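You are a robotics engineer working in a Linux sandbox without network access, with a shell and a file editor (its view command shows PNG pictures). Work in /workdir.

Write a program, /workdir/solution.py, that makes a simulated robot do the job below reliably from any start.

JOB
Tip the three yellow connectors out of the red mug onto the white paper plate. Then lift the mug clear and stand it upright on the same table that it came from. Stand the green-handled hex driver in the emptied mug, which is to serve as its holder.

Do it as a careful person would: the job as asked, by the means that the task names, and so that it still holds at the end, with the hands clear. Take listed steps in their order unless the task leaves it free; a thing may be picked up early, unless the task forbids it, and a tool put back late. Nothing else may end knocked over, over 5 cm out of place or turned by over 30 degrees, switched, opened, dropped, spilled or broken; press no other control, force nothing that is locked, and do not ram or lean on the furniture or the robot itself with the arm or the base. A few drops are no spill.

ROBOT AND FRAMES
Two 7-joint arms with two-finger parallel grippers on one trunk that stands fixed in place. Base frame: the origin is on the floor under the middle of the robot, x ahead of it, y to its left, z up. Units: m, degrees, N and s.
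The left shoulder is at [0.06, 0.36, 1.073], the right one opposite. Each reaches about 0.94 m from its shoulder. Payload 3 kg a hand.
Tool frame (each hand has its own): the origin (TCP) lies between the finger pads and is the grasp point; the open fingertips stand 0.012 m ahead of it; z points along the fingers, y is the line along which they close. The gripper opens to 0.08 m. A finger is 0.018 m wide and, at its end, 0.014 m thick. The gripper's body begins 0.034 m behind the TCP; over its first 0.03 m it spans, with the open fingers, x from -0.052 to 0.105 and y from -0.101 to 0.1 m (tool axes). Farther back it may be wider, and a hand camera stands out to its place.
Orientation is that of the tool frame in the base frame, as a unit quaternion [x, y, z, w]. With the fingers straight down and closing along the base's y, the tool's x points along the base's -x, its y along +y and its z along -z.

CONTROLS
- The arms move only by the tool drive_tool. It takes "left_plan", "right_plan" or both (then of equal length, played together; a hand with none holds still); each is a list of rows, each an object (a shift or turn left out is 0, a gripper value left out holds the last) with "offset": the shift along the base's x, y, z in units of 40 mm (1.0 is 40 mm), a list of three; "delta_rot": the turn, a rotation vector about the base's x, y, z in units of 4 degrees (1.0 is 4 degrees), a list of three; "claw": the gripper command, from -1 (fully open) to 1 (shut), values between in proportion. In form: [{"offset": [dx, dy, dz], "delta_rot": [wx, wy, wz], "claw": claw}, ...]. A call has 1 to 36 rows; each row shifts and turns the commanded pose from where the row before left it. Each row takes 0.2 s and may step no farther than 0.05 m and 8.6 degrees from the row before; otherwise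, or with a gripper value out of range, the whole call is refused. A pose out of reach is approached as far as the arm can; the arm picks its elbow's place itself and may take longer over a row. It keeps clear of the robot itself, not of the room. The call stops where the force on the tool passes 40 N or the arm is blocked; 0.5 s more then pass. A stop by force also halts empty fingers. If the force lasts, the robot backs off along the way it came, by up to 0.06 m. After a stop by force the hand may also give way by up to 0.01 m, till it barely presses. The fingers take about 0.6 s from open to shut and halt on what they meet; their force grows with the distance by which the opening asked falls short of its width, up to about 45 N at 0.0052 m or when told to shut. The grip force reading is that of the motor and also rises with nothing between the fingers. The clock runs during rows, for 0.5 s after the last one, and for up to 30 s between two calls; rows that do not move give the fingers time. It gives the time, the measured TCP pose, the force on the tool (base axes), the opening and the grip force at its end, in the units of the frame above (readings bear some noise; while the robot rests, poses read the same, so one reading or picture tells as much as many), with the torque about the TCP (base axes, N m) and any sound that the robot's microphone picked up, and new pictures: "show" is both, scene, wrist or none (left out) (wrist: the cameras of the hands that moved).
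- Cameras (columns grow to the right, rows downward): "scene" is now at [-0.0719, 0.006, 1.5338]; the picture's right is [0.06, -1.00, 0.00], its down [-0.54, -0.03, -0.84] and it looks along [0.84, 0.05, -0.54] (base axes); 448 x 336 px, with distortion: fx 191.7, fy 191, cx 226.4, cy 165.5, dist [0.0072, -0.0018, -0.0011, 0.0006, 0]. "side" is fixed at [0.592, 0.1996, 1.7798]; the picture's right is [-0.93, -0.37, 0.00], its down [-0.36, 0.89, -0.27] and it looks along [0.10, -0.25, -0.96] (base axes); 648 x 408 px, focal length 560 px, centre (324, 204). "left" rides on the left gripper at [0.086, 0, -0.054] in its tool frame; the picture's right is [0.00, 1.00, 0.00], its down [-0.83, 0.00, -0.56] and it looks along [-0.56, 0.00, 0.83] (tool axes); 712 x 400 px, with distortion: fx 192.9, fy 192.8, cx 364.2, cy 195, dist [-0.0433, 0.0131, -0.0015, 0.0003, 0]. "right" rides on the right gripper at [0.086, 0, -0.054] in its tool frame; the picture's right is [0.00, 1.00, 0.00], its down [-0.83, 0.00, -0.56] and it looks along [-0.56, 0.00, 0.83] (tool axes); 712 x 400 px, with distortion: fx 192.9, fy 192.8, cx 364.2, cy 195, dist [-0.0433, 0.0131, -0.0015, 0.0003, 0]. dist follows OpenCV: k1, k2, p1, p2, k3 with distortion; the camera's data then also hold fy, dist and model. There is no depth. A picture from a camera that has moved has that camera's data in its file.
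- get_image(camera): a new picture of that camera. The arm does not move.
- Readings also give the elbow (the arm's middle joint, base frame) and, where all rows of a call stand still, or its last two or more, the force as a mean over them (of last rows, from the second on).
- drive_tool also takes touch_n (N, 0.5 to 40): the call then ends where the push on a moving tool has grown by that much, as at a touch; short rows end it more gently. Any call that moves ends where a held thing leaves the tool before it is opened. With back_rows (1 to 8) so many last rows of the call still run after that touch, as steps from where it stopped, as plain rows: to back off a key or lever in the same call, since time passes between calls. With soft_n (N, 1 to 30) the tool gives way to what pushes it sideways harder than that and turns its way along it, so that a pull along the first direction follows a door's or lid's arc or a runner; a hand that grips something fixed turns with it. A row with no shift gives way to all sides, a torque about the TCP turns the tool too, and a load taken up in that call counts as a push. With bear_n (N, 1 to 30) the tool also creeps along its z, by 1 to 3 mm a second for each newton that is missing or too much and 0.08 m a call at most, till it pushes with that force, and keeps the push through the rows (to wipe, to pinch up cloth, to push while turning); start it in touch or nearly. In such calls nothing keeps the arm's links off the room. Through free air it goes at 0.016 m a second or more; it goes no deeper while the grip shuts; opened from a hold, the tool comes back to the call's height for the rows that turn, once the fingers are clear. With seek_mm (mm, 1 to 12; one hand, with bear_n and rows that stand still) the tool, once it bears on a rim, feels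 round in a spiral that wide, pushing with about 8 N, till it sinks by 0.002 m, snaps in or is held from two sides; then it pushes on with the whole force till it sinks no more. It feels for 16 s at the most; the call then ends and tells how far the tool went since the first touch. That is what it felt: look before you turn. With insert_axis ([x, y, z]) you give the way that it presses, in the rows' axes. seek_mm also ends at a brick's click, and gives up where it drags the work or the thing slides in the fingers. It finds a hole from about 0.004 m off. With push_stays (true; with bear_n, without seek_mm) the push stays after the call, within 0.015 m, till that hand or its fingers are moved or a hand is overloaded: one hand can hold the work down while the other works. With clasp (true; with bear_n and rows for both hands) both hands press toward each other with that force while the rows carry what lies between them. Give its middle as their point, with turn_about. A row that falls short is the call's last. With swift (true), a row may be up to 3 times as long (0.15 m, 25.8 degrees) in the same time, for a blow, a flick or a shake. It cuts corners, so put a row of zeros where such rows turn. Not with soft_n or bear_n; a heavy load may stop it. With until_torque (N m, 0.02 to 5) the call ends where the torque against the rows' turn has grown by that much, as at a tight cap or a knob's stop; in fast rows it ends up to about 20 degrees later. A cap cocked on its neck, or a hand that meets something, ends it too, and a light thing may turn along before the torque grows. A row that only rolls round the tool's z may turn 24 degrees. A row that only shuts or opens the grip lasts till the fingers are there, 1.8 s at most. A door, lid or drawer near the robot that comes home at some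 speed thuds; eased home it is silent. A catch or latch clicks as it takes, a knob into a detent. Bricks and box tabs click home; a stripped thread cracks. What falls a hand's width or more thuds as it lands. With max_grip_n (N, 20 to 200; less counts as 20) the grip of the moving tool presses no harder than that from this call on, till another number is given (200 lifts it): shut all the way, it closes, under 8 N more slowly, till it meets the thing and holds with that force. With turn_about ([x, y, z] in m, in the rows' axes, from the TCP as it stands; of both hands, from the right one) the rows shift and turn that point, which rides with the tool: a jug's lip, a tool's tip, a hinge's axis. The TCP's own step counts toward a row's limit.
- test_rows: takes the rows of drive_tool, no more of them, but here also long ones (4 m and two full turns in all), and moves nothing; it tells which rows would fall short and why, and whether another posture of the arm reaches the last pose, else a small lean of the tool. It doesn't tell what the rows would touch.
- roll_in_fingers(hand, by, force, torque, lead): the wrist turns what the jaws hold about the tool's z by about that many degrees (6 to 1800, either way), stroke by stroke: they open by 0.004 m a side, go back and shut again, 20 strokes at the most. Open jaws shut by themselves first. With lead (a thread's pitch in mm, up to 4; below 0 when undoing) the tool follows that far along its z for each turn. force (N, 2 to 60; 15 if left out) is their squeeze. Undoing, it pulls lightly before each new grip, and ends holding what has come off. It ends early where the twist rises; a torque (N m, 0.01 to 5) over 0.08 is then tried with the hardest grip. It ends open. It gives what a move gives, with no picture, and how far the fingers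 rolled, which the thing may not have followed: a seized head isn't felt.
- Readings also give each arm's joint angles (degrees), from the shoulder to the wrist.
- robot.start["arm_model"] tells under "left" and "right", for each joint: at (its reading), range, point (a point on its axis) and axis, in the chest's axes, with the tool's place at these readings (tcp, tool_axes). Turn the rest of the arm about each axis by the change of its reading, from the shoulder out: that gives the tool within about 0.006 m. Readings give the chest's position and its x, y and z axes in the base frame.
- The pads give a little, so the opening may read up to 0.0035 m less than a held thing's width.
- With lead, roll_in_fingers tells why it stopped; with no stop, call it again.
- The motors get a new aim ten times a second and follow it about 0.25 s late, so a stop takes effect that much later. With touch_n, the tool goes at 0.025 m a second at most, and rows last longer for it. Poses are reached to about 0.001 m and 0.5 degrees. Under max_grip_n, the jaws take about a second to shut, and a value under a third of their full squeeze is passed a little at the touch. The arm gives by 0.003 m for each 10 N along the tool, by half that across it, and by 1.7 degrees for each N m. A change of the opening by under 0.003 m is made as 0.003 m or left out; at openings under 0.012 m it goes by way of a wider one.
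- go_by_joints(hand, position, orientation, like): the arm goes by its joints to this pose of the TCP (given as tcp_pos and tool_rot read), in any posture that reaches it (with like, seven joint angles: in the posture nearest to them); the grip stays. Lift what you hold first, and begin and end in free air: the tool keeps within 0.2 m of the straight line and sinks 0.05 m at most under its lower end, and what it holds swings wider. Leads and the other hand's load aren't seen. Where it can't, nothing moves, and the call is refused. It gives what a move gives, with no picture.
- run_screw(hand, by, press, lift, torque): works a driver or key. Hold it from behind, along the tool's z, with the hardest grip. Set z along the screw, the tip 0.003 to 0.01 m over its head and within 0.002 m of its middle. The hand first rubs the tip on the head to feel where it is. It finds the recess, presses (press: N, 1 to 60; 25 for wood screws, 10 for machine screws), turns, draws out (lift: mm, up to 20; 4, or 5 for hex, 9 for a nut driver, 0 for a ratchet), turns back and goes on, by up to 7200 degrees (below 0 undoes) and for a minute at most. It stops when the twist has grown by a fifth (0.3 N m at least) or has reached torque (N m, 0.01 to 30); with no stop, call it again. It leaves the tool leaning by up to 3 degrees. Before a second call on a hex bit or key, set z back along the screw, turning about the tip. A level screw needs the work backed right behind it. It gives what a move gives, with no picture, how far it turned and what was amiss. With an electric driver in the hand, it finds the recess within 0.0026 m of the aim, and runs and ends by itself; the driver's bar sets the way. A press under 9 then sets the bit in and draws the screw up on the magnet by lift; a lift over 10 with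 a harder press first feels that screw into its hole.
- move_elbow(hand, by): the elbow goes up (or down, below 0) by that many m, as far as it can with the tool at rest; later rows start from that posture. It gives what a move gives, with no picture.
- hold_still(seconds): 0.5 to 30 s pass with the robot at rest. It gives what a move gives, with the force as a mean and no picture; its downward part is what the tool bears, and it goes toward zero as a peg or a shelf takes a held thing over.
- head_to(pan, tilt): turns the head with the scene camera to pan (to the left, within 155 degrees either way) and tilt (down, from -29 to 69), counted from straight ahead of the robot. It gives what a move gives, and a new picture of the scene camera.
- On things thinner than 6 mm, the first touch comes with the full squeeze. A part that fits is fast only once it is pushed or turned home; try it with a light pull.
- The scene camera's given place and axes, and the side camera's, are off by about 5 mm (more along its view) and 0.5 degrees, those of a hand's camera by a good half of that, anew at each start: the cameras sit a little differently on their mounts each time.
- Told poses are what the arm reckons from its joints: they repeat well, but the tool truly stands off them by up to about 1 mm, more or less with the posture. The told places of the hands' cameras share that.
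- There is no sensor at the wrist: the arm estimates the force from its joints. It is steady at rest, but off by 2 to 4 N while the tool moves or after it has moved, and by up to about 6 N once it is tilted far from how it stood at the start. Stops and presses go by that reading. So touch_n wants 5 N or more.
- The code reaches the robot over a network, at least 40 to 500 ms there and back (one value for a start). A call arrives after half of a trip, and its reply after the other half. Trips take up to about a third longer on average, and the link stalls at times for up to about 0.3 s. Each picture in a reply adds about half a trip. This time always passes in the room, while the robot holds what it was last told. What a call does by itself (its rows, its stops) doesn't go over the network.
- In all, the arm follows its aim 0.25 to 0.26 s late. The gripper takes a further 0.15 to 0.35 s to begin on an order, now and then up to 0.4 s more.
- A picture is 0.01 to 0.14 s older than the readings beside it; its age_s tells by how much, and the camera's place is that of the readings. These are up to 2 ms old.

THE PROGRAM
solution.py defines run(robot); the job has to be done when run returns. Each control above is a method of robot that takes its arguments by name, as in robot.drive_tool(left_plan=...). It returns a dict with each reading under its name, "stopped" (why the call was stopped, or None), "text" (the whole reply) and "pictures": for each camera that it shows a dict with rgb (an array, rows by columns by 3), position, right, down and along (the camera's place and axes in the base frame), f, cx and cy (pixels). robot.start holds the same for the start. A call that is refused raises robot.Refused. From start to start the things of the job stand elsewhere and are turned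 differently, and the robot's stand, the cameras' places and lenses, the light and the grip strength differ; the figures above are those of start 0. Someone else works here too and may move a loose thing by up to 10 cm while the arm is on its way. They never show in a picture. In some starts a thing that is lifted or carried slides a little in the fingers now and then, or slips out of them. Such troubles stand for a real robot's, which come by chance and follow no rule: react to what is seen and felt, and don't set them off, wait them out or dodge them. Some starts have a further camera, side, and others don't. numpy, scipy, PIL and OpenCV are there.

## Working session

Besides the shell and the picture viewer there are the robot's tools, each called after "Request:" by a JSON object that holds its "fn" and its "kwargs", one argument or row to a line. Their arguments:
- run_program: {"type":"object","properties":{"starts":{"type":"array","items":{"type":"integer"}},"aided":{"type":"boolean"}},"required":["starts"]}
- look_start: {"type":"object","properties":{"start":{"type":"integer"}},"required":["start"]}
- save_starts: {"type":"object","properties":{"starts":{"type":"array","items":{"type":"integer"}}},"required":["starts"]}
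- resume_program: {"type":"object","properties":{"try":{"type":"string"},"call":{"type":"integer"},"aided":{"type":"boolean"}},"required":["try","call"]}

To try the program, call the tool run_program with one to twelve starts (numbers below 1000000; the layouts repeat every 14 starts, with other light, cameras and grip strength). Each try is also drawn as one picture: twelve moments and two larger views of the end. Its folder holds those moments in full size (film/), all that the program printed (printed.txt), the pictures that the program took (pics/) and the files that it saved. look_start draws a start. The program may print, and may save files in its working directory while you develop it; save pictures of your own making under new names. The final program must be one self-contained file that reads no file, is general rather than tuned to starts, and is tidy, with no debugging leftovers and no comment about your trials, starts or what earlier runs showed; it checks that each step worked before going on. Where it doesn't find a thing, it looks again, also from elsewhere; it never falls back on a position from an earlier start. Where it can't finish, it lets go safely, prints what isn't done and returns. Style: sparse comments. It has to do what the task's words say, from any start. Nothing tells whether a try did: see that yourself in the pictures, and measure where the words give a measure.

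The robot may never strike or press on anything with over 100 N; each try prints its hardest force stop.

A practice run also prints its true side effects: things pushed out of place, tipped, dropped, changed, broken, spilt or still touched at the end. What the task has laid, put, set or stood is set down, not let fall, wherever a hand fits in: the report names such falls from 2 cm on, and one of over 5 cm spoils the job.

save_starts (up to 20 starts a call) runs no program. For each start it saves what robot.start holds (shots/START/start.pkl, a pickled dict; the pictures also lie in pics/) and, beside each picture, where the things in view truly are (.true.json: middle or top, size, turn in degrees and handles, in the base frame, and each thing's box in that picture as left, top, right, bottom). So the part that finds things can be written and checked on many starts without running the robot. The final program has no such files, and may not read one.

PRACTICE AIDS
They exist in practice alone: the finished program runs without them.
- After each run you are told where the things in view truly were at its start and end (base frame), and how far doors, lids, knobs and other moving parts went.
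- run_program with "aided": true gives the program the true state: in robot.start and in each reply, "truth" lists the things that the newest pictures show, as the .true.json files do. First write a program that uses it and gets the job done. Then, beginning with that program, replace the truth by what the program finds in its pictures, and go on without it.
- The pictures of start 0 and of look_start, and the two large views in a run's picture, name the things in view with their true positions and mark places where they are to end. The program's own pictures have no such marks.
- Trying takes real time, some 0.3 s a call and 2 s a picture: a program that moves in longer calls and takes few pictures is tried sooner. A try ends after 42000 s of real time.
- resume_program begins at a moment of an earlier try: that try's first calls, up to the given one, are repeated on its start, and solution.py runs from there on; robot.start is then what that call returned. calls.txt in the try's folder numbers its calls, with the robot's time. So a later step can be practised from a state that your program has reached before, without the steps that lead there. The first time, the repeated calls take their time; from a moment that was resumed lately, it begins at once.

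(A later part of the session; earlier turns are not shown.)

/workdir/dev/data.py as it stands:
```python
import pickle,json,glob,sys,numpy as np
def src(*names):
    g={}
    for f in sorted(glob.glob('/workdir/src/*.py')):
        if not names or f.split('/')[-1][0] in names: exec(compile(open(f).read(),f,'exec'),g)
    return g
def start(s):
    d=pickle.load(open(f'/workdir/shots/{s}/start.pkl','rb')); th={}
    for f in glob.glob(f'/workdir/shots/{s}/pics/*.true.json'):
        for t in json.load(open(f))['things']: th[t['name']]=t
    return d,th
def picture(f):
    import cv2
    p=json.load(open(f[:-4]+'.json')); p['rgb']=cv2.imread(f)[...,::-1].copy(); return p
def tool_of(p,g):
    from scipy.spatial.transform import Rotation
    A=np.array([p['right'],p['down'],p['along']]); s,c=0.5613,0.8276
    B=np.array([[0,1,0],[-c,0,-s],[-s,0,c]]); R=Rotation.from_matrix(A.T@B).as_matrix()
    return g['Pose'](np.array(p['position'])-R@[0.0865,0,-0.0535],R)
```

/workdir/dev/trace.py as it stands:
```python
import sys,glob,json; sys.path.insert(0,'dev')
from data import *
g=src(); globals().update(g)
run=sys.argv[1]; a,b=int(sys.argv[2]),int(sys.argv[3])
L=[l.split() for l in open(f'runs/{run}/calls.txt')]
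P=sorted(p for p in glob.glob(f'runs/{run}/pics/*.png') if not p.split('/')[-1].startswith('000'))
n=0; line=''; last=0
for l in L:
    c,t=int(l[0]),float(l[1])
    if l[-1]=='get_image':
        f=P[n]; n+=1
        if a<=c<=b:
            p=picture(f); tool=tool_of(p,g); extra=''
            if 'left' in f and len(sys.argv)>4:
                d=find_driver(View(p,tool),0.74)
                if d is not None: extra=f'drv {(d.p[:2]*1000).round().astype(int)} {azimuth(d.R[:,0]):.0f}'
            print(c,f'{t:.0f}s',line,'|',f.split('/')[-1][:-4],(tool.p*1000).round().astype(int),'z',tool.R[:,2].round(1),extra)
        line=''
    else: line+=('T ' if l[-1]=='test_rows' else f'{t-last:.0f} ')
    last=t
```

Request:
{"fn": "run_program", "kwargs": {
  "starts": [272,273,274,275,276,277,278,279,280,281,282,283]
}}

```text
start 272: the program ran to its end; ended at 152 s after 93 calls; force stops 0; side effects: none; picture: runs/067_start272/film.png
truly, at the start (base frame, m): mug middle [0.642, 0.02, 0.787], turned 180.0 degrees; paper plate middle [0.685, -0.198, 0.749], turned 99.0 degrees; power connector middle [0.646, 0.012, 0.751], turned 0.0 degrees; power connector middle [0.674, 0.012, 0.751], turned 0.0 degrees; power connector middle [0.66, 0.035, 0.751], turned 0.0 degrees; second window-side table top top [0.925, 0.363, 0.74], turned -88.0 degrees; hex driver middle [0.608, 0.324, 0.748], turned -62.0 degrees
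truly, at the end (base frame, m): mug middle [0.643, 0.02, 0.787], turned 179.0 degrees; paper plate middle [0.685, -0.198, 0.749], turned 99.0 degrees; power connector middle [0.704, -0.209, 0.749], turned 52.0 degrees; power connector middle [0.687, -0.199, 0.749], turned 80.0 degrees; power connector middle [0.674, -0.221, 0.753], turned -75.0 degrees; second window-side table top top [0.925, 0.363, 0.74], turned -88.0 degrees; hex driver middle [0.66, 0.005, 0.82], turned 89.0 degrees; tool pouch middle [0.887, -0.027, 0.791], turned 90.0 degrees

start 273: the program ran to its end; ended at 158 s after 93 calls; force stops 0; side effects: none; picture: runs/067_start273/film.png
truly, at the start (base frame, m): mug middle [0.642, 0.02, 0.787], turned 180.0 degrees; paper plate middle [0.68, -0.243, 0.749], turned -83.0 degrees; power connector middle [0.646, 0.012, 0.751], turned 0.0 degrees; power connector middle [0.674, 0.012, 0.751], turned 0.0 degrees; power connector middle [0.66, 0.035, 0.751], turned 0.0 degrees; second window-side table top top [0.925, 0.363, 0.74], turned -88.0 degrees; hex driver middle [0.754, 0.215, 0.748], turned -124.0 degrees
truly, at the end (base frame, m): mug middle [0.64, 0.021, 0.787], turned -178.0 degrees; paper plate middle [0.68, -0.243, 0.749], turned -83.0 degrees; power connector middle [0.667, -0.238, 0.753], turned 172.0 degrees; power connector middle [0.677, -0.267, 0.749], turned 16.0 degrees; power connector middle [0.691, -0.224, 0.749], turned -41.0 degrees; second window-side table top top [0.925, 0.363, 0.74], turned -88.0 degrees; hex driver middle [0.658, 0.006, 0.82], turned 90.0 degrees; tool pouch middle [0.887, -0.027, 0.791], turned 90.0 degrees

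start 274: the program ran to its end; ended at 138 s after 93 calls; force stops 0; side effects: none; picture: runs/067_start274/film.png
truly, at the start (base frame, m): mug middle [0.642, 0.02, 0.787], turned 180.0 degrees; paper plate middle [0.674, -0.313, 0.749], turned 176.0 degrees; power connector middle [0.646, 0.012, 0.751], turned 0.0 degrees; power connector middle [0.674, 0.012, 0.751], turned 0.0 degrees; power connector middle [0.66, 0.035, 0.751], turned 0.0 degrees; second window-side table top top [0.925, 0.363, 0.74], turned -88.0 degrees; hex driver middle [0.751, 0.114, 0.748], turned -91.0 degrees; tool pouch middle [0.887, -0.027, 0.791], turned 90.0 degrees
truly, at the end (base frame, m): mug middle [0.632, 0.012, 0.787], turned 180.0 degrees; paper plate middle [0.674, -0.313, 0.749], turned 176.0 degrees; power connector middle [0.638, -0.325, 0.749], turned 17.0 degrees; power connector middle [0.689, -0.312, 0.749], turned 49.0 degrees; power connector middle [0.66, -0.313, 0.749], turned 48.0 degrees; second window-side table top top [0.925, 0.363, 0.74], turned -88.0 degrees; hex driver middle [0.65, -0.004, 0.82], turned 92.0 degrees; tool pouch middle [0.887, -0.027, 0.791], turned 90.0 degrees

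start 275: the program ran to its end; ended at 160 s after 95 calls; force stops 0; side effects: none; picture: runs/067_start275/film.png
truly, at the start (base frame, m): mug middle [0.642, 0.07, 0.787], turned 180.0 degrees; paper plate middle [0.662, -0.206, 0.749], turned 4.0 degrees; power connector middle [0.646, 0.062, 0.751], turned 0.0 degrees; power connector middle [0.674, 0.062, 0.751], turned 0.0 degrees; power connector middle [0.66, 0.085, 0.751], turned 0.0 degrees; second window-side table top top [0.925, 0.413, 0.74], turned -88.0 degrees; hex driver middle [0.79, 0.397, 0.748], turned 42.0 degrees
truly, at the end (base frame, m): mug middle [0.64, 0.069, 0.787], turned -178.0 degrees; paper plate middle [0.662, -0.206, 0.749], turned 3.0 degrees; power connector middle [0.663, -0.225, 0.749], turned 145.0 degrees; power connector middle [0.662, -0.187, 0.749], turned 153.0 degrees; power connector middle [0.635, -0.23, 0.749], turned -142.0 degrees; second window-side table top top [0.925, 0.413, 0.74], turned -88.0 degrees; hex driver middle [0.659, 0.054, 0.82], turned 90.0 degrees; tool pouch middle [0.887, 0.023, 0.791], turned 90.0 degrees

start 276: the program ran to its end; ended at 139 s after 97 calls; force stops 0; side effects: none; picture: runs/067_start276/film.png
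truly, at the start (base frame, m): mug middle [0.692, 0.07, 0.787], turned 180.0 degrees; paper plate middle [0.748, -0.133, 0.749], turned 3.0 degrees; power connector middle [0.696, 0.062, 0.751], turned 0.0 degrees; power connector middle [0.724, 0.062, 0.751], turned 0.0 degrees; power connector middle [0.71, 0.085, 0.751], turned 0.0 degrees; second window-side table top top [0.975, 0.413, 0.74], turned -88.0 degrees; hex driver middle [0.84, 0.206, 0.748], turned 13.0 degrees
truly, at the end (base frame, m): mug middle [0.689, 0.062, 0.787], turned -179.0 degrees; paper plate middle [0.748, -0.133, 0.749], turned 3.0 degrees; power connector middle [0.722, -0.138, 0.749], turned 2.0 degrees; power connector middle [0.767, -0.175, 0.749], turned 148.0 degrees; power connector middle [0.767, -0.121, 0.749], turned -66.0 degrees; second window-side table top top [0.975, 0.413, 0.74], turned -88.0 degrees; hex driver middle [0.707, 0.047, 0.82], turned 91.0 degrees; tool pouch middle [0.937, 0.023, 0.791], turned 90.0 degrees

start 277: the program ran to its end; ended at 161 s after 93 calls; force stops 0; side effects: none; picture: runs/067_start277/film.png
truly, at the start (base frame, m): mug middle [0.642, 0.02, 0.787], turned 180.0 degrees; paper plate middle [0.727, -0.301, 0.749], turned -72.0 degrees; power connector middle [0.646, 0.012, 0.751], turned 0.0 degrees; power connector middle [0.674, 0.012, 0.751], turned 0.0 degrees; power connector middle [0.66, 0.035, 0.751], turned 0.0 degrees; second window-side table top top [0.925, 0.363, 0.74], turned -88.0 degrees; hex driver middle [0.831, 0.28, 0.748], turned -100.0 degrees
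truly, at the end (base frame, m): mug middle [0.644, 0.019, 0.787], turned -179.0 degrees; paper plate middle [0.727, -0.301, 0.749], turned -72.0 degrees; power connector middle [0.746, -0.268, 0.753], turned -162.0 degrees; power connector middle [0.713, -0.34, 0.749], turned 93.0 degrees; power connector middle [0.687, -0.306, 0.749], turned 166.0 degrees; second window-side table top top [0.925, 0.363, 0.74], turned -88.0 degrees; hex driver middle [0.662, 0.005, 0.82], turned 90.0 degrees; tool pouch middle [0.887, -0.027, 0.791], turned 90.0 degrees

start 278: the program ran to its end; ended at 140 s after 93 calls; force stops 0; side effects: none; picture: runs/067_start278/film.png
truly, at the start (base frame, m): mug middle [0.642, -0.03, 0.787], turned 180.0 degrees; paper plate middle [0.7, -0.296, 0.749], turned -90.0 degrees; power connector middle [0.646, -0.038, 0.751], turned 0.0 degrees; power connector middle [0.674, -0.038, 0.751], turned 0.0 degrees; power connector middle [0.66, -0.015, 0.751], turned 0.0 degrees; second window-side table top top [0.925, 0.313, 0.74], turned -88.0 degrees; hex driver middle [0.837, 0.125, 0.748], turned 43.0 degrees; slim can middle [0.782, 0.466, 0.807], turned 55.0 degrees; tool pouch middle [0.887, -0.077, 0.791], turned 90.0 degrees
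truly, at the end (base frame, m): mug middle [0.641, -0.029, 0.787], turned -180.0 degrees; paper plate middle [0.7, -0.296, 0.749], turned -90.0 degrees; power connector middle [0.719, -0.313, 0.749], turned 118.0 degrees; power connector middle [0.705, -0.294, 0.753], turned 6.0 degrees; power connector middle [0.684, -0.317, 0.753], turned -159.0 degrees; second window-side table top top [0.925, 0.313, 0.74], turned -88.0 degrees; hex driver middle [0.659, -0.044, 0.82], turned 91.0 degrees; tool pouch middle [0.887, -0.077, 0.791], turned 90.0 degrees

start 279: the program ran to its end; ended at 157 s after 93 calls; force stops 0; side effects: none; picture: runs/067_start279/film.png
truly, at the start (base frame, m): mug middle [0.642, 0.02, 0.787], turned 180.0 degrees; paper plate middle [0.678, -0.297, 0.749], turned 165.0 degrees; power connector middle [0.646, 0.012, 0.751], turned 0.0 degrees; power connector middle [0.674, 0.012, 0.751], turned 0.0 degrees; power connector middle [0.66, 0.035, 0.751], turned 0.0 degrees; second window-side table top top [0.925, 0.363, 0.74], turned -88.0 degrees; hex driver middle [0.742, 0.219, 0.748], turned 40.0 degrees
truly, at the end (base frame, m): mug middle [0.639, 0.019, 0.787], turned -179.0 degrees; paper plate middle [0.678, -0.297, 0.749], turned 165.0 degrees; power connector middle [0.698, -0.316, 0.749], turned 50.0 degrees; power connector middle [0.697, -0.291, 0.749], turned 86.0 degrees; power connector middle [0.66, -0.321, 0.749], turned -59.0 degrees; second window-side table top top [0.925, 0.363, 0.74], turned -88.0 degrees; hex driver middle [0.658, 0.004, 0.82], turned 91.0 degrees; tool pouch middle [0.887, -0.027, 0.791], turned 90.0 degrees

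start 280: the program ran to its end; ended at 151 s after 95 calls; force stops 0; side effects: none; picture: runs/067_start280/film.png
truly, at the start (base frame, m): mug middle [0.692, 0.07, 0.787], turned 180.0 degrees; paper plate middle [0.712, -0.14, 0.749], turned -76.0 degrees; power connector middle [0.696, 0.062, 0.751], turned 0.0 degrees; power connector middle [0.724, 0.062, 0.751], turned 0.0 degrees; power connector middle [0.71, 0.085, 0.751], turned 0.0 degrees; second window-side table top top [0.975, 0.413, 0.74], turned -88.0 degrees; hex driver middle [0.811, 0.21, 0.748], turned -59.0 degrees
truly, at the end (base frame, m): mug middle [0.69, 0.07, 0.787], turned -179.0 degrees; paper plate middle [0.712, -0.14, 0.749], turned -76.0 degrees; power connector middle [0.692, -0.134, 0.749], turned 22.0 degrees; power connector middle [0.729, -0.148, 0.753], turned 114.0 degrees; power connector middle [0.71, -0.13, 0.753], turned -82.0 degrees; second window-side table top top [0.975, 0.413, 0.74], turned -88.0 degrees; hex driver middle [0.707, 0.056, 0.82], turned 94.0 degrees; tool pouch middle [0.937, 0.023, 0.791], turned 90.0 degrees

start 281: the program ran to its end; ended at 209 s after 119 calls; force stops 0; side effects: none; picture: runs/067_start281/film.png
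truly, at the start (base frame, m): mug middle [0.642, -0.03, 0.787], turned 180.0 degrees; paper plate middle [0.735, -0.366, 0.749], turned 95.0 degrees; power connector middle [0.646, -0.038, 0.751], turned 0.0 degrees; power connector middle [0.674, -0.038, 0.751], turned 0.0 degrees; power connector middle [0.66, -0.015, 0.751], turned 0.0 degrees; second window-side table top top [0.925, 0.313, 0.74], turned -88.0 degrees; hex driver middle [0.762, 0.095, 0.748], turned 143.0 degrees
truly, at the end (base frame, m): mug middle [0.642, -0.031, 0.787], turned -179.0 degrees; paper plate middle [0.735, -0.366, 0.749], turned 95.0 degrees; power connector middle [0.747, -0.377, 0.749], turned -36.0 degrees; power connector middle [0.748, -0.355, 0.749], turned 2.0 degrees; power connector middle [0.709, -0.357, 0.749], turned -14.0 degrees; second window-side table top top [0.925, 0.313, 0.74], turned -88.0 degrees; hex driver middle [0.661, -0.045, 0.82], turned 90.0 degrees; tool pouch middle [0.887, -0.077, 0.791], turned 90.0 degrees
Setback: the mug has slid in the fingers

start 282: the program ran to its end; ended at 215 s after 136 calls; force stops 0; side effects: none; picture: runs/067_start282/film.png
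truly, at the start (base frame, m): mug middle [0.642, 0.02, 0.787], turned 180.0 degrees; paper plate middle [0.676, -0.209, 0.749], turned 0.0 degrees; power connector middle [0.646, 0.012, 0.751], turned 0.0 degrees; power connector middle [0.674, 0.012, 0.751], turned 0.0 degrees; power connector middle [0.66, 0.035, 0.751], turned 0.0 degrees; second window-side table top top [0.925, 0.363, 0.74], turned -88.0 degrees; hex driver middle [0.818, 0.191, 0.748], turned 125.0 degrees
truly, at the end (base frame, m): mug middle [0.643, 0.018, 0.787], turned -178.0 degrees; paper plate middle [0.676, -0.209, 0.749], turned 0.0 degrees; power connector middle [0.676, -0.187, 0.753], turned -27.0 degrees; power connector middle [0.69, -0.215, 0.749], turned 91.0 degrees; power connector middle [0.688, -0.238, 0.749], turned 53.0 degrees; second window-side table top top [0.925, 0.363, 0.74], turned -88.0 degrees; hex driver middle [0.661, 0.003, 0.82], turned 90.0 degrees; tool pouch middle [0.887, -0.027, 0.791], turned 90.0 degrees
Setback: the driver is not where it was

start 283: the program ran to its end; ended at 220 s after 121 calls; force stops 0; side effects: none; picture: runs/067_start283/film.png
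truly, at the start (base frame, m): mug middle [0.642, 0.07, 0.787], turned 180.0 degrees; paper plate middle [0.664, -0.185, 0.749], turned 85.0 degrees; power connector middle [0.646, 0.062, 0.751], turned 0.0 degrees; power connector middle [0.674, 0.062, 0.751], turned 0.0 degrees; power connector middle [0.66, 0.085, 0.751], turned 0.0 degrees; second window-side table top top [0.925, 0.413, 0.74], turned -88.0 degrees; hex driver middle [0.813, 0.389, 0.748], turned 129.0 degrees
truly, at the end (base frame, m): mug middle [0.64, 0.07, 0.787], turned -178.0 degrees; paper plate middle [0.664, -0.185, 0.749], turned 85.0 degrees; power connector middle [0.681, -0.228, 0.749], turned 21.0 degrees; power connector middle [0.684, -0.174, 0.753], turned -149.0 degrees; power connector middle [0.658, -0.182, 0.749], turned -54.0 degrees; second window-side table top top [0.925, 0.413, 0.74], turned -88.0 degrees; hex driver middle [0.658, 0.055, 0.82], turned 89.0 degrees; tool pouch middle [0.887, 0.023, 0.791], turned 90.0 degrees
Setback: it slipped out of the fingers
```

View /workdir/runs/067_start283/film.png

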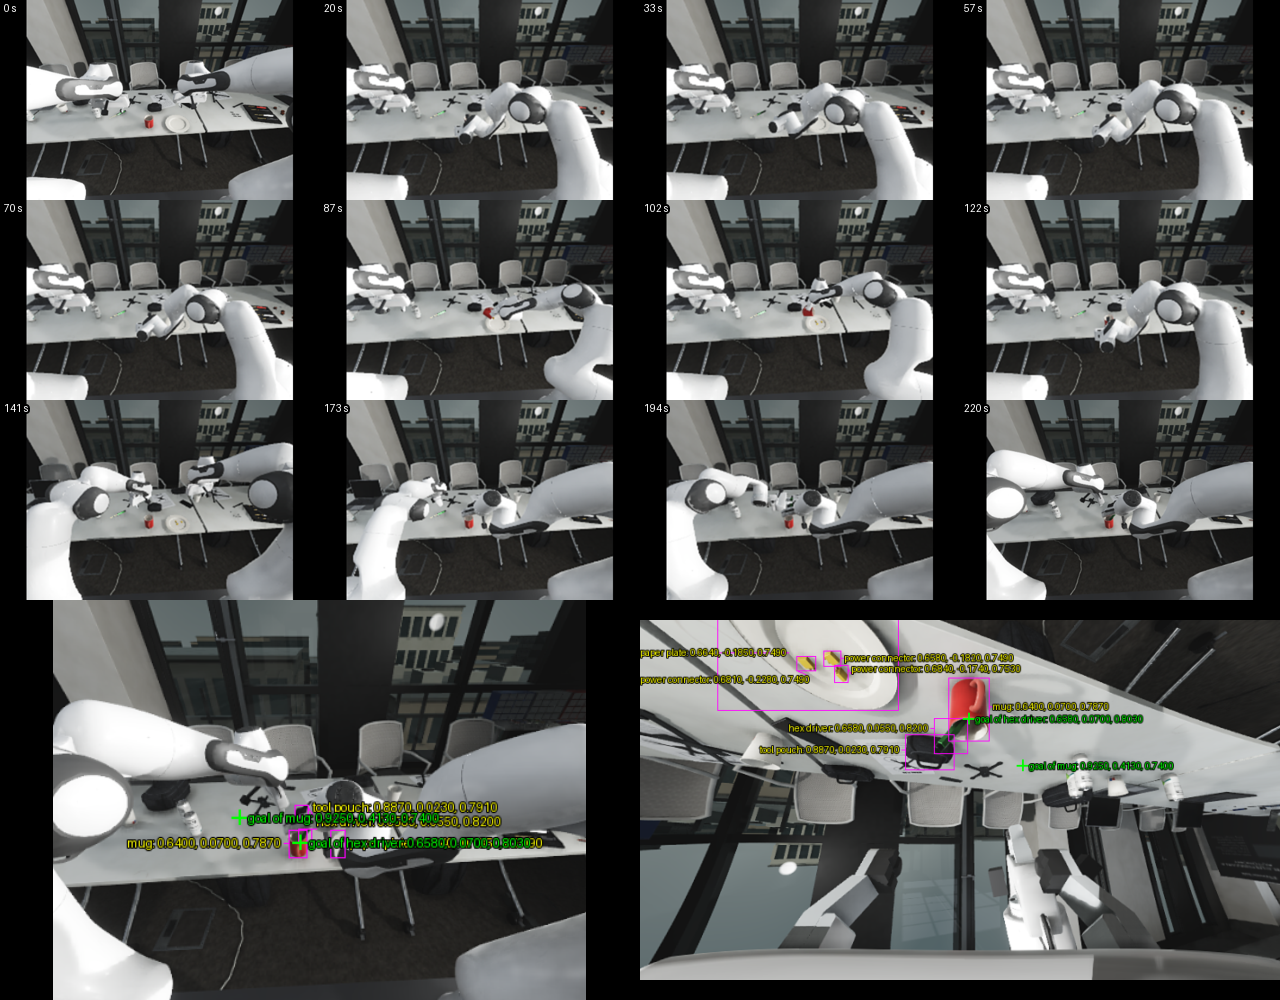

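```bash
cd /workdir && md5sum solution.py dev/solution_v12.py && python3 dev/trace.py 067_start283 1 200 d && echo && python3 dev/trace.py 067_start281 1 60 && echo && python3 dev/trace.py 067_start282 55 140 d
```

```text
7ba8133c623ea1bf9485caeb3f6a488d  solution.py
7ba8133c623ea1bf9485caeb3f6a488d  dev/solution_v12.py
1 1s  | 001_left [ 462  255 1086] z [ 0. -0. -1.] drv [836 360] 130
2 1s  | 002_right [ 507 -202 1075] z [ 0. -0. -1.] 
7 15s 5 T 2 6  | 009_right [533  71 851] z [ 0.8 -0.  -0.5] 
10 18s 2 2  | 012_right [556  69 835] z [ 0.8 -0.  -0.5] 
12 21s 2  | 015_right [571  70 825] z [ 0.8  0.  -0.5] 
14 24s 2  | 017_right [597  69 810] z [ 0.8  0.  -0.5] 
16 26s 2  | 019_right [596  69 810] z [ 0.8 -0.  -0.5] 
19 30s 2 2  | 023_right [596  70 841] z [ 0.8 -0.  -0.5] 
22 34s 3 1  | 027_right [616  53 843] z [ 0.8 -0.3 -0.6] 
27 46s 2 5 3 2  | 033_left [ 619  299 1071] z [ 0.  0. -1.] drv [832 362] 128
28 46s  | 034_right [ 621 -298 1072] z [ 0.  0. -1.] 
33 58s 3 T 2 6  | 041_right [540  63 852] z [ 0.8 -0.1 -0.5] 
36 61s 2 2  | 044_right [563  60 835] z [ 0.8 -0.1 -0.5] 
38 64s 2  | 047_right [579  57 824] z [ 0.8 -0.1 -0.5] 
40 66s 2  | 049_right [603  54 812] z [ 0.8 -0.1 -0.5] 
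42 68s 1  | 051_right [602  55 812] z [ 0.8 -0.1 -0.5] 
45 72s 2 2  | 055_right [602  55 840] z [ 0.8 -0.1 -0.5] 
47 76s 4  | 058_right [653  23 843] z [ 0.5 -0.6 -0.6] 
49 81s 5  | 060_right [726 -75 893] z [-0.  -0.1 -1. ] 
51 85s 4  | 063_right [ 710 -135  877] z [ 0.4  0.5 -0.8] 
53 88s 2  | 066_right [ 702 -145  876] z [ 0.4  0.6 -0.7] 
55 92s 3  | 068_right [ 691 -158  875] z [ 0.5  0.7 -0.6] 
57 96s 3  | 071_right [ 682 -171  872] z [ 0.5  0.7 -0.4] 
59 98s 2  | 073_right [ 682 -171  886] z [ 0.5  0.7 -0.4] 
61 102s 4  | 076_right [ 724 -111  905] z [ 0.1  0.2 -1. ] 
63 106s 4  | 078_right [707 -26 891] z [ 0.1 -0.5 -0.8] 
65 110s 3  | 081_right [678   8 860] z [ 0.3 -0.7 -0.6] 
67 114s 4  | 083_right [594  67 849] z [ 0.8  0.  -0.6] 
77 136s 2 3 2 2 1 2 6 3 2  | 096_left [ 620  300 1072] z [ 0.  0. -1.] drv [831 362] 127
78 137s  | 097_right [ 621 -301 1072] z [ 0.  0. -1.] 
80 141s 4  | 100_left [711 124 947] z [ 0. -0. -1.] drv [835 365] 129
83 147s 4 2  | 103_right [ 661 -186  953] z [ 0. -0. -1.] 
84 148s  | 104_left [ 619  300 1072] z [ 0. -0. -1.] drv [832 362] 127
85 149s  | 105_right [ 661 -186  953] z [ 0. -0. -1.] 
89 156s 3 1 3  | 110_left [792 328 967] z [ 0.1  0.  -1. ] drv [832 362] 130
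91 160s 4  | 113_left [792 395 968] z [ 0.1 -0.  -1. ] drv [830 363] 130
96 174s T 3 2 6  | 119_left [837 356 864] z [ 0.1 -0.1 -1. ] drv [832 366] 129
99 178s 1 3  | 122_left [837 357 820] z [ 0.1 -0.1 -1. ] drv [832 366] 129
101 181s 3  | 124_left [837 357 785] z [ 0.1 -0.1 -1. ] drv [831 367] 130
103 183s 2  | 127_left [836 356 766] z [ 0.1 -0.2 -1. ] drv [830 367] 130
108 195s 3 2 2 4  | 133_right [ 462   -2 1071] z [ 0.6  0.2 -0.8] 
110 197s 2  | 135_right [ 462   -2 1071] z [ 0.6  0.2 -0.8] 
112 201s 4  | 137_right [ 462   -2 1071] z [ 0.6  0.2 -0.8] 
120 219s 3 3 2 2 1 2 6  | 147_left [ 615  133 1044] z [ 0.1 -0.2 -1. ] 
121 220s  | 148_right [ 462   -2 1071] z [ 0.6  0.2 -0.8] 

1 1s  | 001_left [ 608  101 1151] z [ 0. -0. -1.] 
2 1s  | 002_right [ 474 -350 1117] z [ 0. -0. -1.] 
7 15s 6 T 1 6  | 009_right [534 -33 852] z [ 0.8  0.  -0.5] 
10 18s 1 2  | 012_right [554 -29 836] z [ 0.8  0.  -0.5] 
12 21s 2  | 015_right [572 -30 825] z [ 0.8  0.  -0.5] 
14 23s 2  | 017_right [595 -30 810] z [ 0.8  0.  -0.6] 
16 25s 1  | 019_right [596 -30 812] z [ 0.8  0.  -0.5] 
19 28s 2 2  | 023_right [595 -29 841] z [ 0.8 -0.  -0.5] 
26 44s 2 2 2 6 3 1  | 032_left [ 620  299 1071] z [-0.  0. -1.] 
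27 45s  | 033_right [ 621 -298 1072] z [-0.  0. -1.] 
32 56s 3 T 1 6  | 040_right [529 -32 852] z [ 0.8  0.  -0.5] 
35 59s 1 2  | 043_right [550 -29 834] z [ 0.8  0.  -0.5] 
37 61s 2  | 046_right [565 -30 827] z [ 0.8  0.  -0.5] 
39 64s 2  | 048_right [590 -29 810] z [ 0.8  0.  -0.5] 
41 65s 2  | 050_right [590 -29 811] z [ 0.8  0.  -0.5] 
44 69s 2 2  | 054_right [590 -29 841] z [ 0.8  0.  -0.5] 
46 73s 4  | 057_right [ 674 -102  843] z [ 0.6 -0.6 -0.6] 
48 78s 4  | 059_right [ 789 -246  891] z [ 0.  -0.2 -1. ] 
50 82s 4  | 062_right [ 780 -312  877] z [ 0.4  0.5 -0.8] 
52 84s 2  | 064_right [ 772 -323  877] z [ 0.4  0.6 -0.7] 
54 88s 3  | 067_right [ 762 -337  876] z [ 0.5  0.7 -0.6] 
56 92s 3  | 069_right [ 753 -351  872] z [ 0.5  0.7 -0.4] 
58 93s 2  | 072_right [ 753 -350  887] z [ 0.5  0.7 -0.4] 
60 98s 4  | 074_right [ 795 -289  904] z [ 0.1  0.2 -1. ] 

55 81s 3 2  | 066_right [ 675 -210  952] z [-0.  0. -1.] 
56 82s  | 067_left [ 619  300 1071] z [ 0.  0. -1.] drv [836 164] 125
57 82s  | 069_right [ 675 -210  952] z [-0.  0. -1.] 
61 88s 2 1 3  | 074_left [787 141 966] z [ 0.1  0.  -1. ] drv [837 165] 124
63 91s 4  | 076_left [804 206 967] z [ 0.  -0.1 -1. ] drv [838 163] 125
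68 103s T 3 1 6  | 083_left [849 143 864] z [ 0.1 -0.1 -1. ] drv [833 164] 126
71 107s 1 2  | 086_left [848 143 820] z [ 0.1 -0.1 -1. ] drv [805 138] 126
77 119s 1 2 3 6 1  | 094_left [ 619  297 1070] z [ 0.  0. -1.] drv [774 109] 127
78 120s  | 095_right [ 621 -300 1071] z [-0.  0. -1.] 
81 123s 1 3  | 098_left [724  90 967] z [ 0.1  0.  -1. ] drv [774 108] 128
83 127s 4  | 101_left [746 152 967] z [ 0.  -0.1 -1. ] drv [776 106] 128
87 135s T 1 6  | 106_left [752 133 864] z [ 0.1 -0.4 -0.9] drv [770 108] 128
90 139s 1 2  | 109_left [752 134 821] z [ 0.1 -0.4 -0.9] drv [770 108] 128
92 141s 2  | 111_left [752 134 785] z [ 0.1 -0.4 -0.9] drv [770 108] 128
94 142s 1  | 113_left [752 133 767] z [ 0.1 -0.4 -0.9] drv [770 108] 128
104 164s 2 2 1 5 4 1 2 1 3  | 126_left [725 173 966] z [ 0.1  0.  -1. ] drv [769 195] 67
106 168s 3  | 128_left [741 236 967] z [ 0.  -0.1 -1. ] drv [770 191] 66
111 178s T 3 1 5  | 134_left [762 183 862] z [ 0. -0. -1.] drv [768 196] 66
114 182s 1 2  | 138_left [763 183 819] z [ 0.  0. -1.] drv [768 196] 66
116 184s 2  | 140_left [763 183 783] z [-0. -0. -1.] drv [768 195] 66
118 185s 1  | 142_left [763 182 765] z [ 0.  0. -1.] drv [768 195] 66
123 194s 2 1 2 4  | 148_right [ 466  -55 1071] z [ 0.6  0.2 -0.8] 
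125 196s 1  | 150_right [ 466  -55 1071] z [ 0.6  0.2 -0.8] 
127 199s 3  | 152_right [ 466  -55 1071] z [ 0.6  0.2 -0.8] 
135 215s 2 3 1 2 1 1 5  | 161_left [ 622   84 1045] z [ 0.1 -0.2 -1. ] 
136 215s  | 162_right [ 466  -55 1071] z [ 0.6  0.2 -0.8] 
```

Request:
{"fn": "run_program", "kwargs": {
  "starts": [284,285,286,287,288,289,290,291,292,293,294,295]
}}

```text
start 284: the program ran to its end; ended at 168 s after 95 calls; force stops 0; side effects: none; picture: runs/068_start284/film.png
truly, at the start (base frame, m): mug middle [0.642, 0.02, 0.787], turned 180.0 degrees; paper plate middle [0.669, -0.264, 0.749], turned 69.0 degrees; power connector middle [0.646, 0.012, 0.751], turned 0.0 degrees; power connector middle [0.674, 0.012, 0.751], turned 0.0 degrees; power connector middle [0.66, 0.035, 0.751], turned 0.0 degrees; second window-side table top top [0.925, 0.363, 0.74], turned -88.0 degrees; hex driver middle [0.659, 0.316, 0.748], turned -4.0 degrees
truly, at the end (base frame, m): mug middle [0.642, 0.021, 0.787], turned -180.0 degrees; paper plate middle [0.669, -0.264, 0.749], turned 69.0 degrees; power connector middle [0.642, -0.269, 0.753], turned 38.0 degrees; power connector middle [0.718, -0.252, 0.749], turned 69.0 degrees; power connector middle [0.66, -0.26, 0.753], turned -2.0 degrees; second window-side table top top [0.925, 0.363, 0.74], turned -88.0 degrees; hex driver middle [0.66, 0.006, 0.82], turned 89.0 degrees; tool pouch middle [0.887, -0.027, 0.791], turned 90.0 degrees

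start 285: the program ran to its end; ended at 164 s after 115 calls; force stops 0; side effects: none; picture: runs/068_start285/film.png
truly, at the start (base frame, m): mug middle [0.642, -0.03, 0.787], turned 180.0 degrees; paper plate middle [0.669, -0.229, 0.749], turned 95.0 degrees; power connector middle [0.646, -0.038, 0.751], turned 0.0 degrees; power connector middle [0.674, -0.038, 0.751], turned 0.0 degrees; power connector middle [0.66, -0.015, 0.751], turned 0.0 degrees; second window-side table top top [0.925, 0.313, 0.74], turned -88.0 degrees; hex driver middle [0.621, 0.374, 0.748], turned -4.0 degrees; slim can middle [0.782, 0.466, 0.807], turned 55.0 degrees; slim can middle [0.876, 0.541, 0.807], turned 13.0 degrees
truly, at the end (base frame, m): mug middle [0.642, -0.032, 0.787], turned -179.0 degrees; paper plate middle [0.669, -0.229, 0.749], turned 95.0 degrees; power connector middle [0.675, -0.233, 0.749], turned -135.0 degrees; power connector middle [0.683, -0.214, 0.749], turned 56.0 degrees; power connector middle [0.649, -0.224, 0.749], turned 98.0 degrees; second window-side table top top [0.925, 0.313, 0.74], turned -88.0 degrees; hex driver middle [0.66, -0.047, 0.82], turned 90.0 degrees; tool pouch middle [0.887, -0.077, 0.791], turned 90.0 degrees
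Setback: the driver is not where it was

start 286: the program ran to its end; ended at 207 s after 115 calls; force stops 0; side effects: none; picture: runs/068_start286/film.png
truly, at the start (base frame, m): mug middle [0.642, 0.02, 0.787], turned 180.0 degrees; paper plate middle [0.685, -0.198, 0.749], turned 99.0 degrees; power connector middle [0.646, 0.012, 0.751], turned 0.0 degrees; power connector middle [0.674, 0.012, 0.751], turned 0.0 degrees; power connector middle [0.66, 0.035, 0.751], turned 0.0 degrees; second window-side table top top [0.925, 0.363, 0.74], turned -88.0 degrees; hex driver middle [0.608, 0.324, 0.748], turned -62.0 degrees
truly, at the end (base frame, m): mug middle [0.642, 0.023, 0.787], turned 180.0 degrees; paper plate middle [0.685, -0.198, 0.749], turned 99.0 degrees; power connector middle [0.688, -0.216, 0.749], turned -50.0 degrees; power connector middle [0.688, -0.196, 0.749], turned 4.0 degrees; power connector middle [0.684, -0.157, 0.749], turned 143.0 degrees; second window-side table top top [0.925, 0.363, 0.74], turned -88.0 degrees; hex driver middle [0.66, 0.008, 0.82], turned 91.0 degrees; tool pouch middle [0.887, -0.027, 0.791], turned 90.0 degrees
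Setback: the driver is not where it was

start 287: the program ran to its end; ended at 182 s after 124 calls; force stops 0; side effects: none; picture: runs/068_start287/film.png
truly, at the start (base frame, m): mug middle [0.642, 0.02, 0.787], turned 180.0 degrees; paper plate middle [0.68, -0.243, 0.749], turned -83.0 degrees; power connector middle [0.646, 0.012, 0.751], turned 0.0 degrees; power connector middle [0.674, 0.012, 0.751], turned 0.0 degrees; power connector middle [0.66, 0.035, 0.751], turned 0.0 degrees; second window-side table top top [0.925, 0.363, 0.74], turned -88.0 degrees; hex driver middle [0.754, 0.215, 0.748], turned -124.0 degrees
truly, at the end (base frame, m): mug middle [0.629, 0.018, 0.787], turned 178.0 degrees; paper plate middle [0.68, -0.243, 0.749], turned -83.0 degrees; power connector middle [0.661, -0.246, 0.749], turned -148.0 degrees; power connector middle [0.703, -0.234, 0.749], turned 15.0 degrees; power connector middle [0.678, -0.238, 0.749], turned -65.0 degrees; second window-side table top top [0.925, 0.363, 0.74], turned -88.0 degrees; hex driver middle [0.647, 0.003, 0.82], turned 90.0 degrees; tool pouch middle [0.887, -0.027, 0.791], turned 90.0 degrees
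Setback: it slipped out of the fingers

start 288: the program ran to its end; ended at 210 s after 139 calls; force stops 0; side effects: none; picture: runs/068_start288/film.png
truly, at the start (base frame, m): mug middle [0.642, 0.02, 0.787], turned 180.0 degrees; paper plate middle [0.674, -0.313, 0.749], turned 176.0 degrees; power connector middle [0.646, 0.012, 0.751], turned 0.0 degrees; power connector middle [0.674, 0.012, 0.751], turned 0.0 degrees; power connector middle [0.66, 0.035, 0.751], turned 0.0 degrees; second window-side table top top [0.925, 0.363, 0.74], turned -88.0 degrees; hex driver middle [0.751, 0.114, 0.748], turned -91.0 degrees; tool pouch middle [0.887, -0.027, 0.791], turned 90.0 degrees
truly, at the end (base frame, m): mug middle [0.619, 0.022, 0.787], turned -179.0 degrees; paper plate middle [0.674, -0.313, 0.749], turned 176.0 degrees; power connector middle [0.655, -0.373, 0.749], turned 160.0 degrees; power connector middle [0.68, -0.302, 0.753], turned 22.0 degrees; power connector middle [0.627, -0.288, 0.749], turned 123.0 degrees; second window-side table top top [0.925, 0.363, 0.74], turned -88.0 degrees; hex driver middle [0.637, 0.007, 0.82], turned 89.0 degrees; tool pouch middle [0.887, -0.027, 0.791], turned 90.0 degrees
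Setback: it slipped out of the fingers
Setback: the driver is not where it was

start 289: the program ran to its end; ended at 228 s after 148 calls; force stops 0; side effects: none; picture: runs/068_start289/film.png
truly, at the start (base frame, m): mug middle [0.642, 0.07, 0.787], turned 180.0 degrees; paper plate middle [0.662, -0.206, 0.749], turned 4.0 degrees; power connector middle [0.646, 0.062, 0.751], turned 0.0 degrees; power connector middle [0.674, 0.062, 0.751], turned 0.0 degrees; power connector middle [0.66, 0.085, 0.751], turned 0.0 degrees; second window-side table top top [0.925, 0.413, 0.74], turned -88.0 degrees; hex driver middle [0.79, 0.397, 0.748], turned 42.0 degrees
truly, at the end (base frame, m): mug middle [0.642, 0.071, 0.787], turned 174.0 degrees; paper plate middle [0.662, -0.206, 0.749], turned 3.0 degrees; power connector middle [0.63, -0.238, 0.749], turned 81.0 degrees; power connector middle [0.661, -0.196, 0.753], turned 79.0 degrees; power connector middle [0.689, -0.218, 0.749], turned -20.0 degrees; second window-side table top top [0.925, 0.413, 0.74], turned -88.0 degrees; hex driver middle [0.659, 0.055, 0.82], turned 91.0 degrees; tool pouch middle [0.887, 0.023, 0.791], turned 90.0 degrees
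Setback: the mug has slid in the fingers
Setback: it slipped out of the fingers

start 290: the program ran to its end; ended at 144 s after 99 calls; force stops 0; side effects: none; picture: runs/068_start290/film.png
truly, at the start (base frame, m): mug middle [0.692, 0.07, 0.787], turned 180.0 degrees; paper plate middle [0.748, -0.133, 0.749], turned 3.0 degrees; power connector middle [0.696, 0.062, 0.751], turned 0.0 degrees; power connector middle [0.724, 0.062, 0.751], turned 0.0 degrees; power connector middle [0.71, 0.085, 0.751], turned 0.0 degrees; second window-side table top top [0.975, 0.413, 0.74], turned -88.0 degrees; hex driver middle [0.84, 0.206, 0.748], turned 13.0 degrees; slim can middle [0.832, 0.566, 0.807], turned 55.0 degrees
truly, at the end (base frame, m): mug middle [0.692, 0.059, 0.787], turned -179.0 degrees; paper plate middle [0.748, -0.133, 0.749], turned 3.0 degrees; power connector middle [0.737, -0.134, 0.749], turned -168.0 degrees; power connector middle [0.77, -0.13, 0.753], turned 129.0 degrees; power connector middle [0.75, -0.151, 0.753], turned -120.0 degrees; second window-side table top top [0.975, 0.413, 0.74], turned -88.0 degrees; hex driver middle [0.71, 0.044, 0.82], turned 91.0 degrees; tool pouch middle [0.937, 0.023, 0.791], turned 90.0 degrees

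start 291: the program ran to its end; ended at 147 s after 93 calls; force stops 0; side effects: none; picture: runs/068_start291/film.png
truly, at the start (base frame, m): mug middle [0.642, 0.02, 0.787], turned 180.0 degrees; paper plate middle [0.727, -0.301, 0.749], turned -72.0 degrees; power connector middle [0.646, 0.012, 0.751], turned 0.0 degrees; power connector middle [0.674, 0.012, 0.751], turned 0.0 degrees; power connector middle [0.66, 0.035, 0.751], turned 0.0 degrees; second window-side table top top [0.925, 0.363, 0.74], turned -88.0 degrees; hex driver middle [0.831, 0.28, 0.748], turned -100.0 degrees
truly, at the end (base frame, m): mug middle [0.642, 0.021, 0.787], turned 179.0 degrees; paper plate middle [0.727, -0.301, 0.749], turned -72.0 degrees; power connector middle [0.712, -0.322, 0.749], turned 98.0 degrees; power connector middle [0.748, -0.318, 0.753], turned 143.0 degrees; power connector middle [0.707, -0.298, 0.753], turned -54.0 degrees; second window-side table top top [0.925, 0.363, 0.74], turned -88.0 degrees; hex driver middle [0.659, 0.006, 0.82], turned 88.0 degrees; tool pouch middle [0.887, -0.027, 0.791], turned 90.0 degrees

start 292: the program ran to its end; ended at 178 s after 93 calls; force stops 0; side effects: none; picture: runs/068_start292/film.png
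truly, at the start (base frame, m): mug middle [0.642, -0.03, 0.787], turned 180.0 degrees; paper plate middle [0.7, -0.296, 0.749], turned -90.0 degrees; power connector middle [0.646, -0.038, 0.751], turned 0.0 degrees; power connector middle [0.674, -0.038, 0.751], turned 0.0 degrees; power connector middle [0.66, -0.015, 0.751], turned 0.0 degrees; second window-side table top top [0.925, 0.313, 0.74], turned -88.0 degrees; hex driver middle [0.837, 0.125, 0.748], turned 43.0 degrees
truly, at the end (base frame, m): mug middle [0.641, -0.027, 0.787], turned -179.0 degrees; paper plate middle [0.7, -0.296, 0.749], turned -90.0 degrees; power connector middle [0.645, -0.295, 0.749], turned -170.0 degrees; power connector middle [0.657, -0.322, 0.753], turned 6.0 degrees; power connector middle [0.716, -0.279, 0.749], turned -92.0 degrees; second window-side table top top [0.925, 0.313, 0.74], turned -88.0 degrees; hex driver middle [0.659, -0.042, 0.82], turned 92.0 degrees; tool pouch middle [0.887, -0.077, 0.791], turned 90.0 degrees

start 293: the program ran to its end; ended at 141 s after 95 calls; force stops 0; side effects: none; picture: runs/068_start293/film.png
truly, at the start (base frame, m): mug middle [0.642, 0.02, 0.787], turned 180.0 degrees; paper plate middle [0.678, -0.297, 0.749], turned 165.0 degrees; power connector middle [0.646, 0.012, 0.751], turned 0.0 degrees; power connector middle [0.674, 0.012, 0.751], turned 0.0 degrees; power connector middle [0.66, 0.035, 0.751], turned 0.0 degrees; second window-side table top top [0.925, 0.363, 0.74], turned -88.0 degrees; hex driver middle [0.742, 0.219, 0.748], turned 40.0 degrees
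truly, at the end (base frame, m): mug middle [0.641, 0.022, 0.787], turned 180.0 degrees; paper plate middle [0.678, -0.297, 0.749], turned 165.0 degrees; power connector middle [0.703, -0.322, 0.749], turned 18.0 degrees; power connector middle [0.688, -0.304, 0.749], turned 33.0 degrees; power connector middle [0.658, -0.291, 0.749], turned -37.0 degrees; second window-side table top top [0.925, 0.363, 0.74], turned -88.0 degrees; hex driver middle [0.659, 0.007, 0.82], turned 89.0 degrees; tool pouch middle [0.887, -0.027, 0.791], turned 90.0 degrees

start 294: the program ran to its end; ended at 228 s after 145 calls; force stops 0; side effects: none; picture: runs/068_start294/film.png
truly, at the start (base frame, m): mug middle [0.692, 0.07, 0.787], turned 180.0 degrees; paper plate middle [0.712, -0.14, 0.749], turned -76.0 degrees; power connector middle [0.696, 0.062, 0.751], turned 0.0 degrees; power connector middle [0.724, 0.062, 0.751], turned 0.0 degrees; power connector middle [0.71, 0.085, 0.751], turned 0.0 degrees; second window-side table top top [0.975, 0.413, 0.74], turned -88.0 degrees; hex driver middle [0.811, 0.21, 0.748], turned -59.0 degrees
truly, at the end (base frame, m): mug middle [0.695, 0.073, 0.787], turned 179.0 degrees; paper plate middle [0.712, -0.14, 0.749], turned -76.0 degrees; power connector middle [0.673, -0.173, 0.749], turned 90.0 degrees; power connector middle [0.724, -0.164, 0.749], turned 160.0 degrees; power connector middle [0.732, -0.126, 0.753], turned 146.0 degrees; second window-side table top top [0.975, 0.413, 0.74], turned -88.0 degrees; hex driver middle [0.713, 0.057, 0.82], turned 89.0 degrees; tool pouch middle [0.937, 0.023, 0.791], turned 90.0 degrees
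Setback: it slipped out of the fingers
Setback: it slipped out of the fingers

start 295: the program ran to its end; ended at 193 s after 117 calls; force stops 0; side effects: none; picture: runs/068_start295/film.png
truly, at the start (base frame, m): mug middle [0.642, -0.03, 0.787], turned 180.0 degrees; paper plate middle [0.735, -0.366, 0.749], turned 95.0 degrees; power connector middle [0.646, -0.038, 0.751], turned 0.0 degrees; power connector middle [0.674, -0.038, 0.751], turned 0.0 degrees; power connector middle [0.66, -0.015, 0.751], turned 0.0 degrees; second window-side table top top [0.925, 0.313, 0.74], turned -88.0 degrees; hex driver middle [0.762, 0.095, 0.748], turned 143.0 degrees
truly, at the end (base frame, m): mug middle [0.639, -0.031, 0.787], turned -178.0 degrees; paper plate middle [0.735, -0.366, 0.749], turned 95.0 degrees; power connector middle [0.727, -0.384, 0.749], turned 11.0 degrees; power connector middle [0.746, -0.384, 0.753], turned -72.0 degrees; power connector middle [0.74, -0.343, 0.749], turned 62.0 degrees; second window-side table top top [0.925, 0.313, 0.74], turned -88.0 degrees; hex driver middle [0.657, -0.046, 0.82], turned 91.0 degrees; tool pouch middle [0.887, -0.077, 0.791], turned 90.0 degrees
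```

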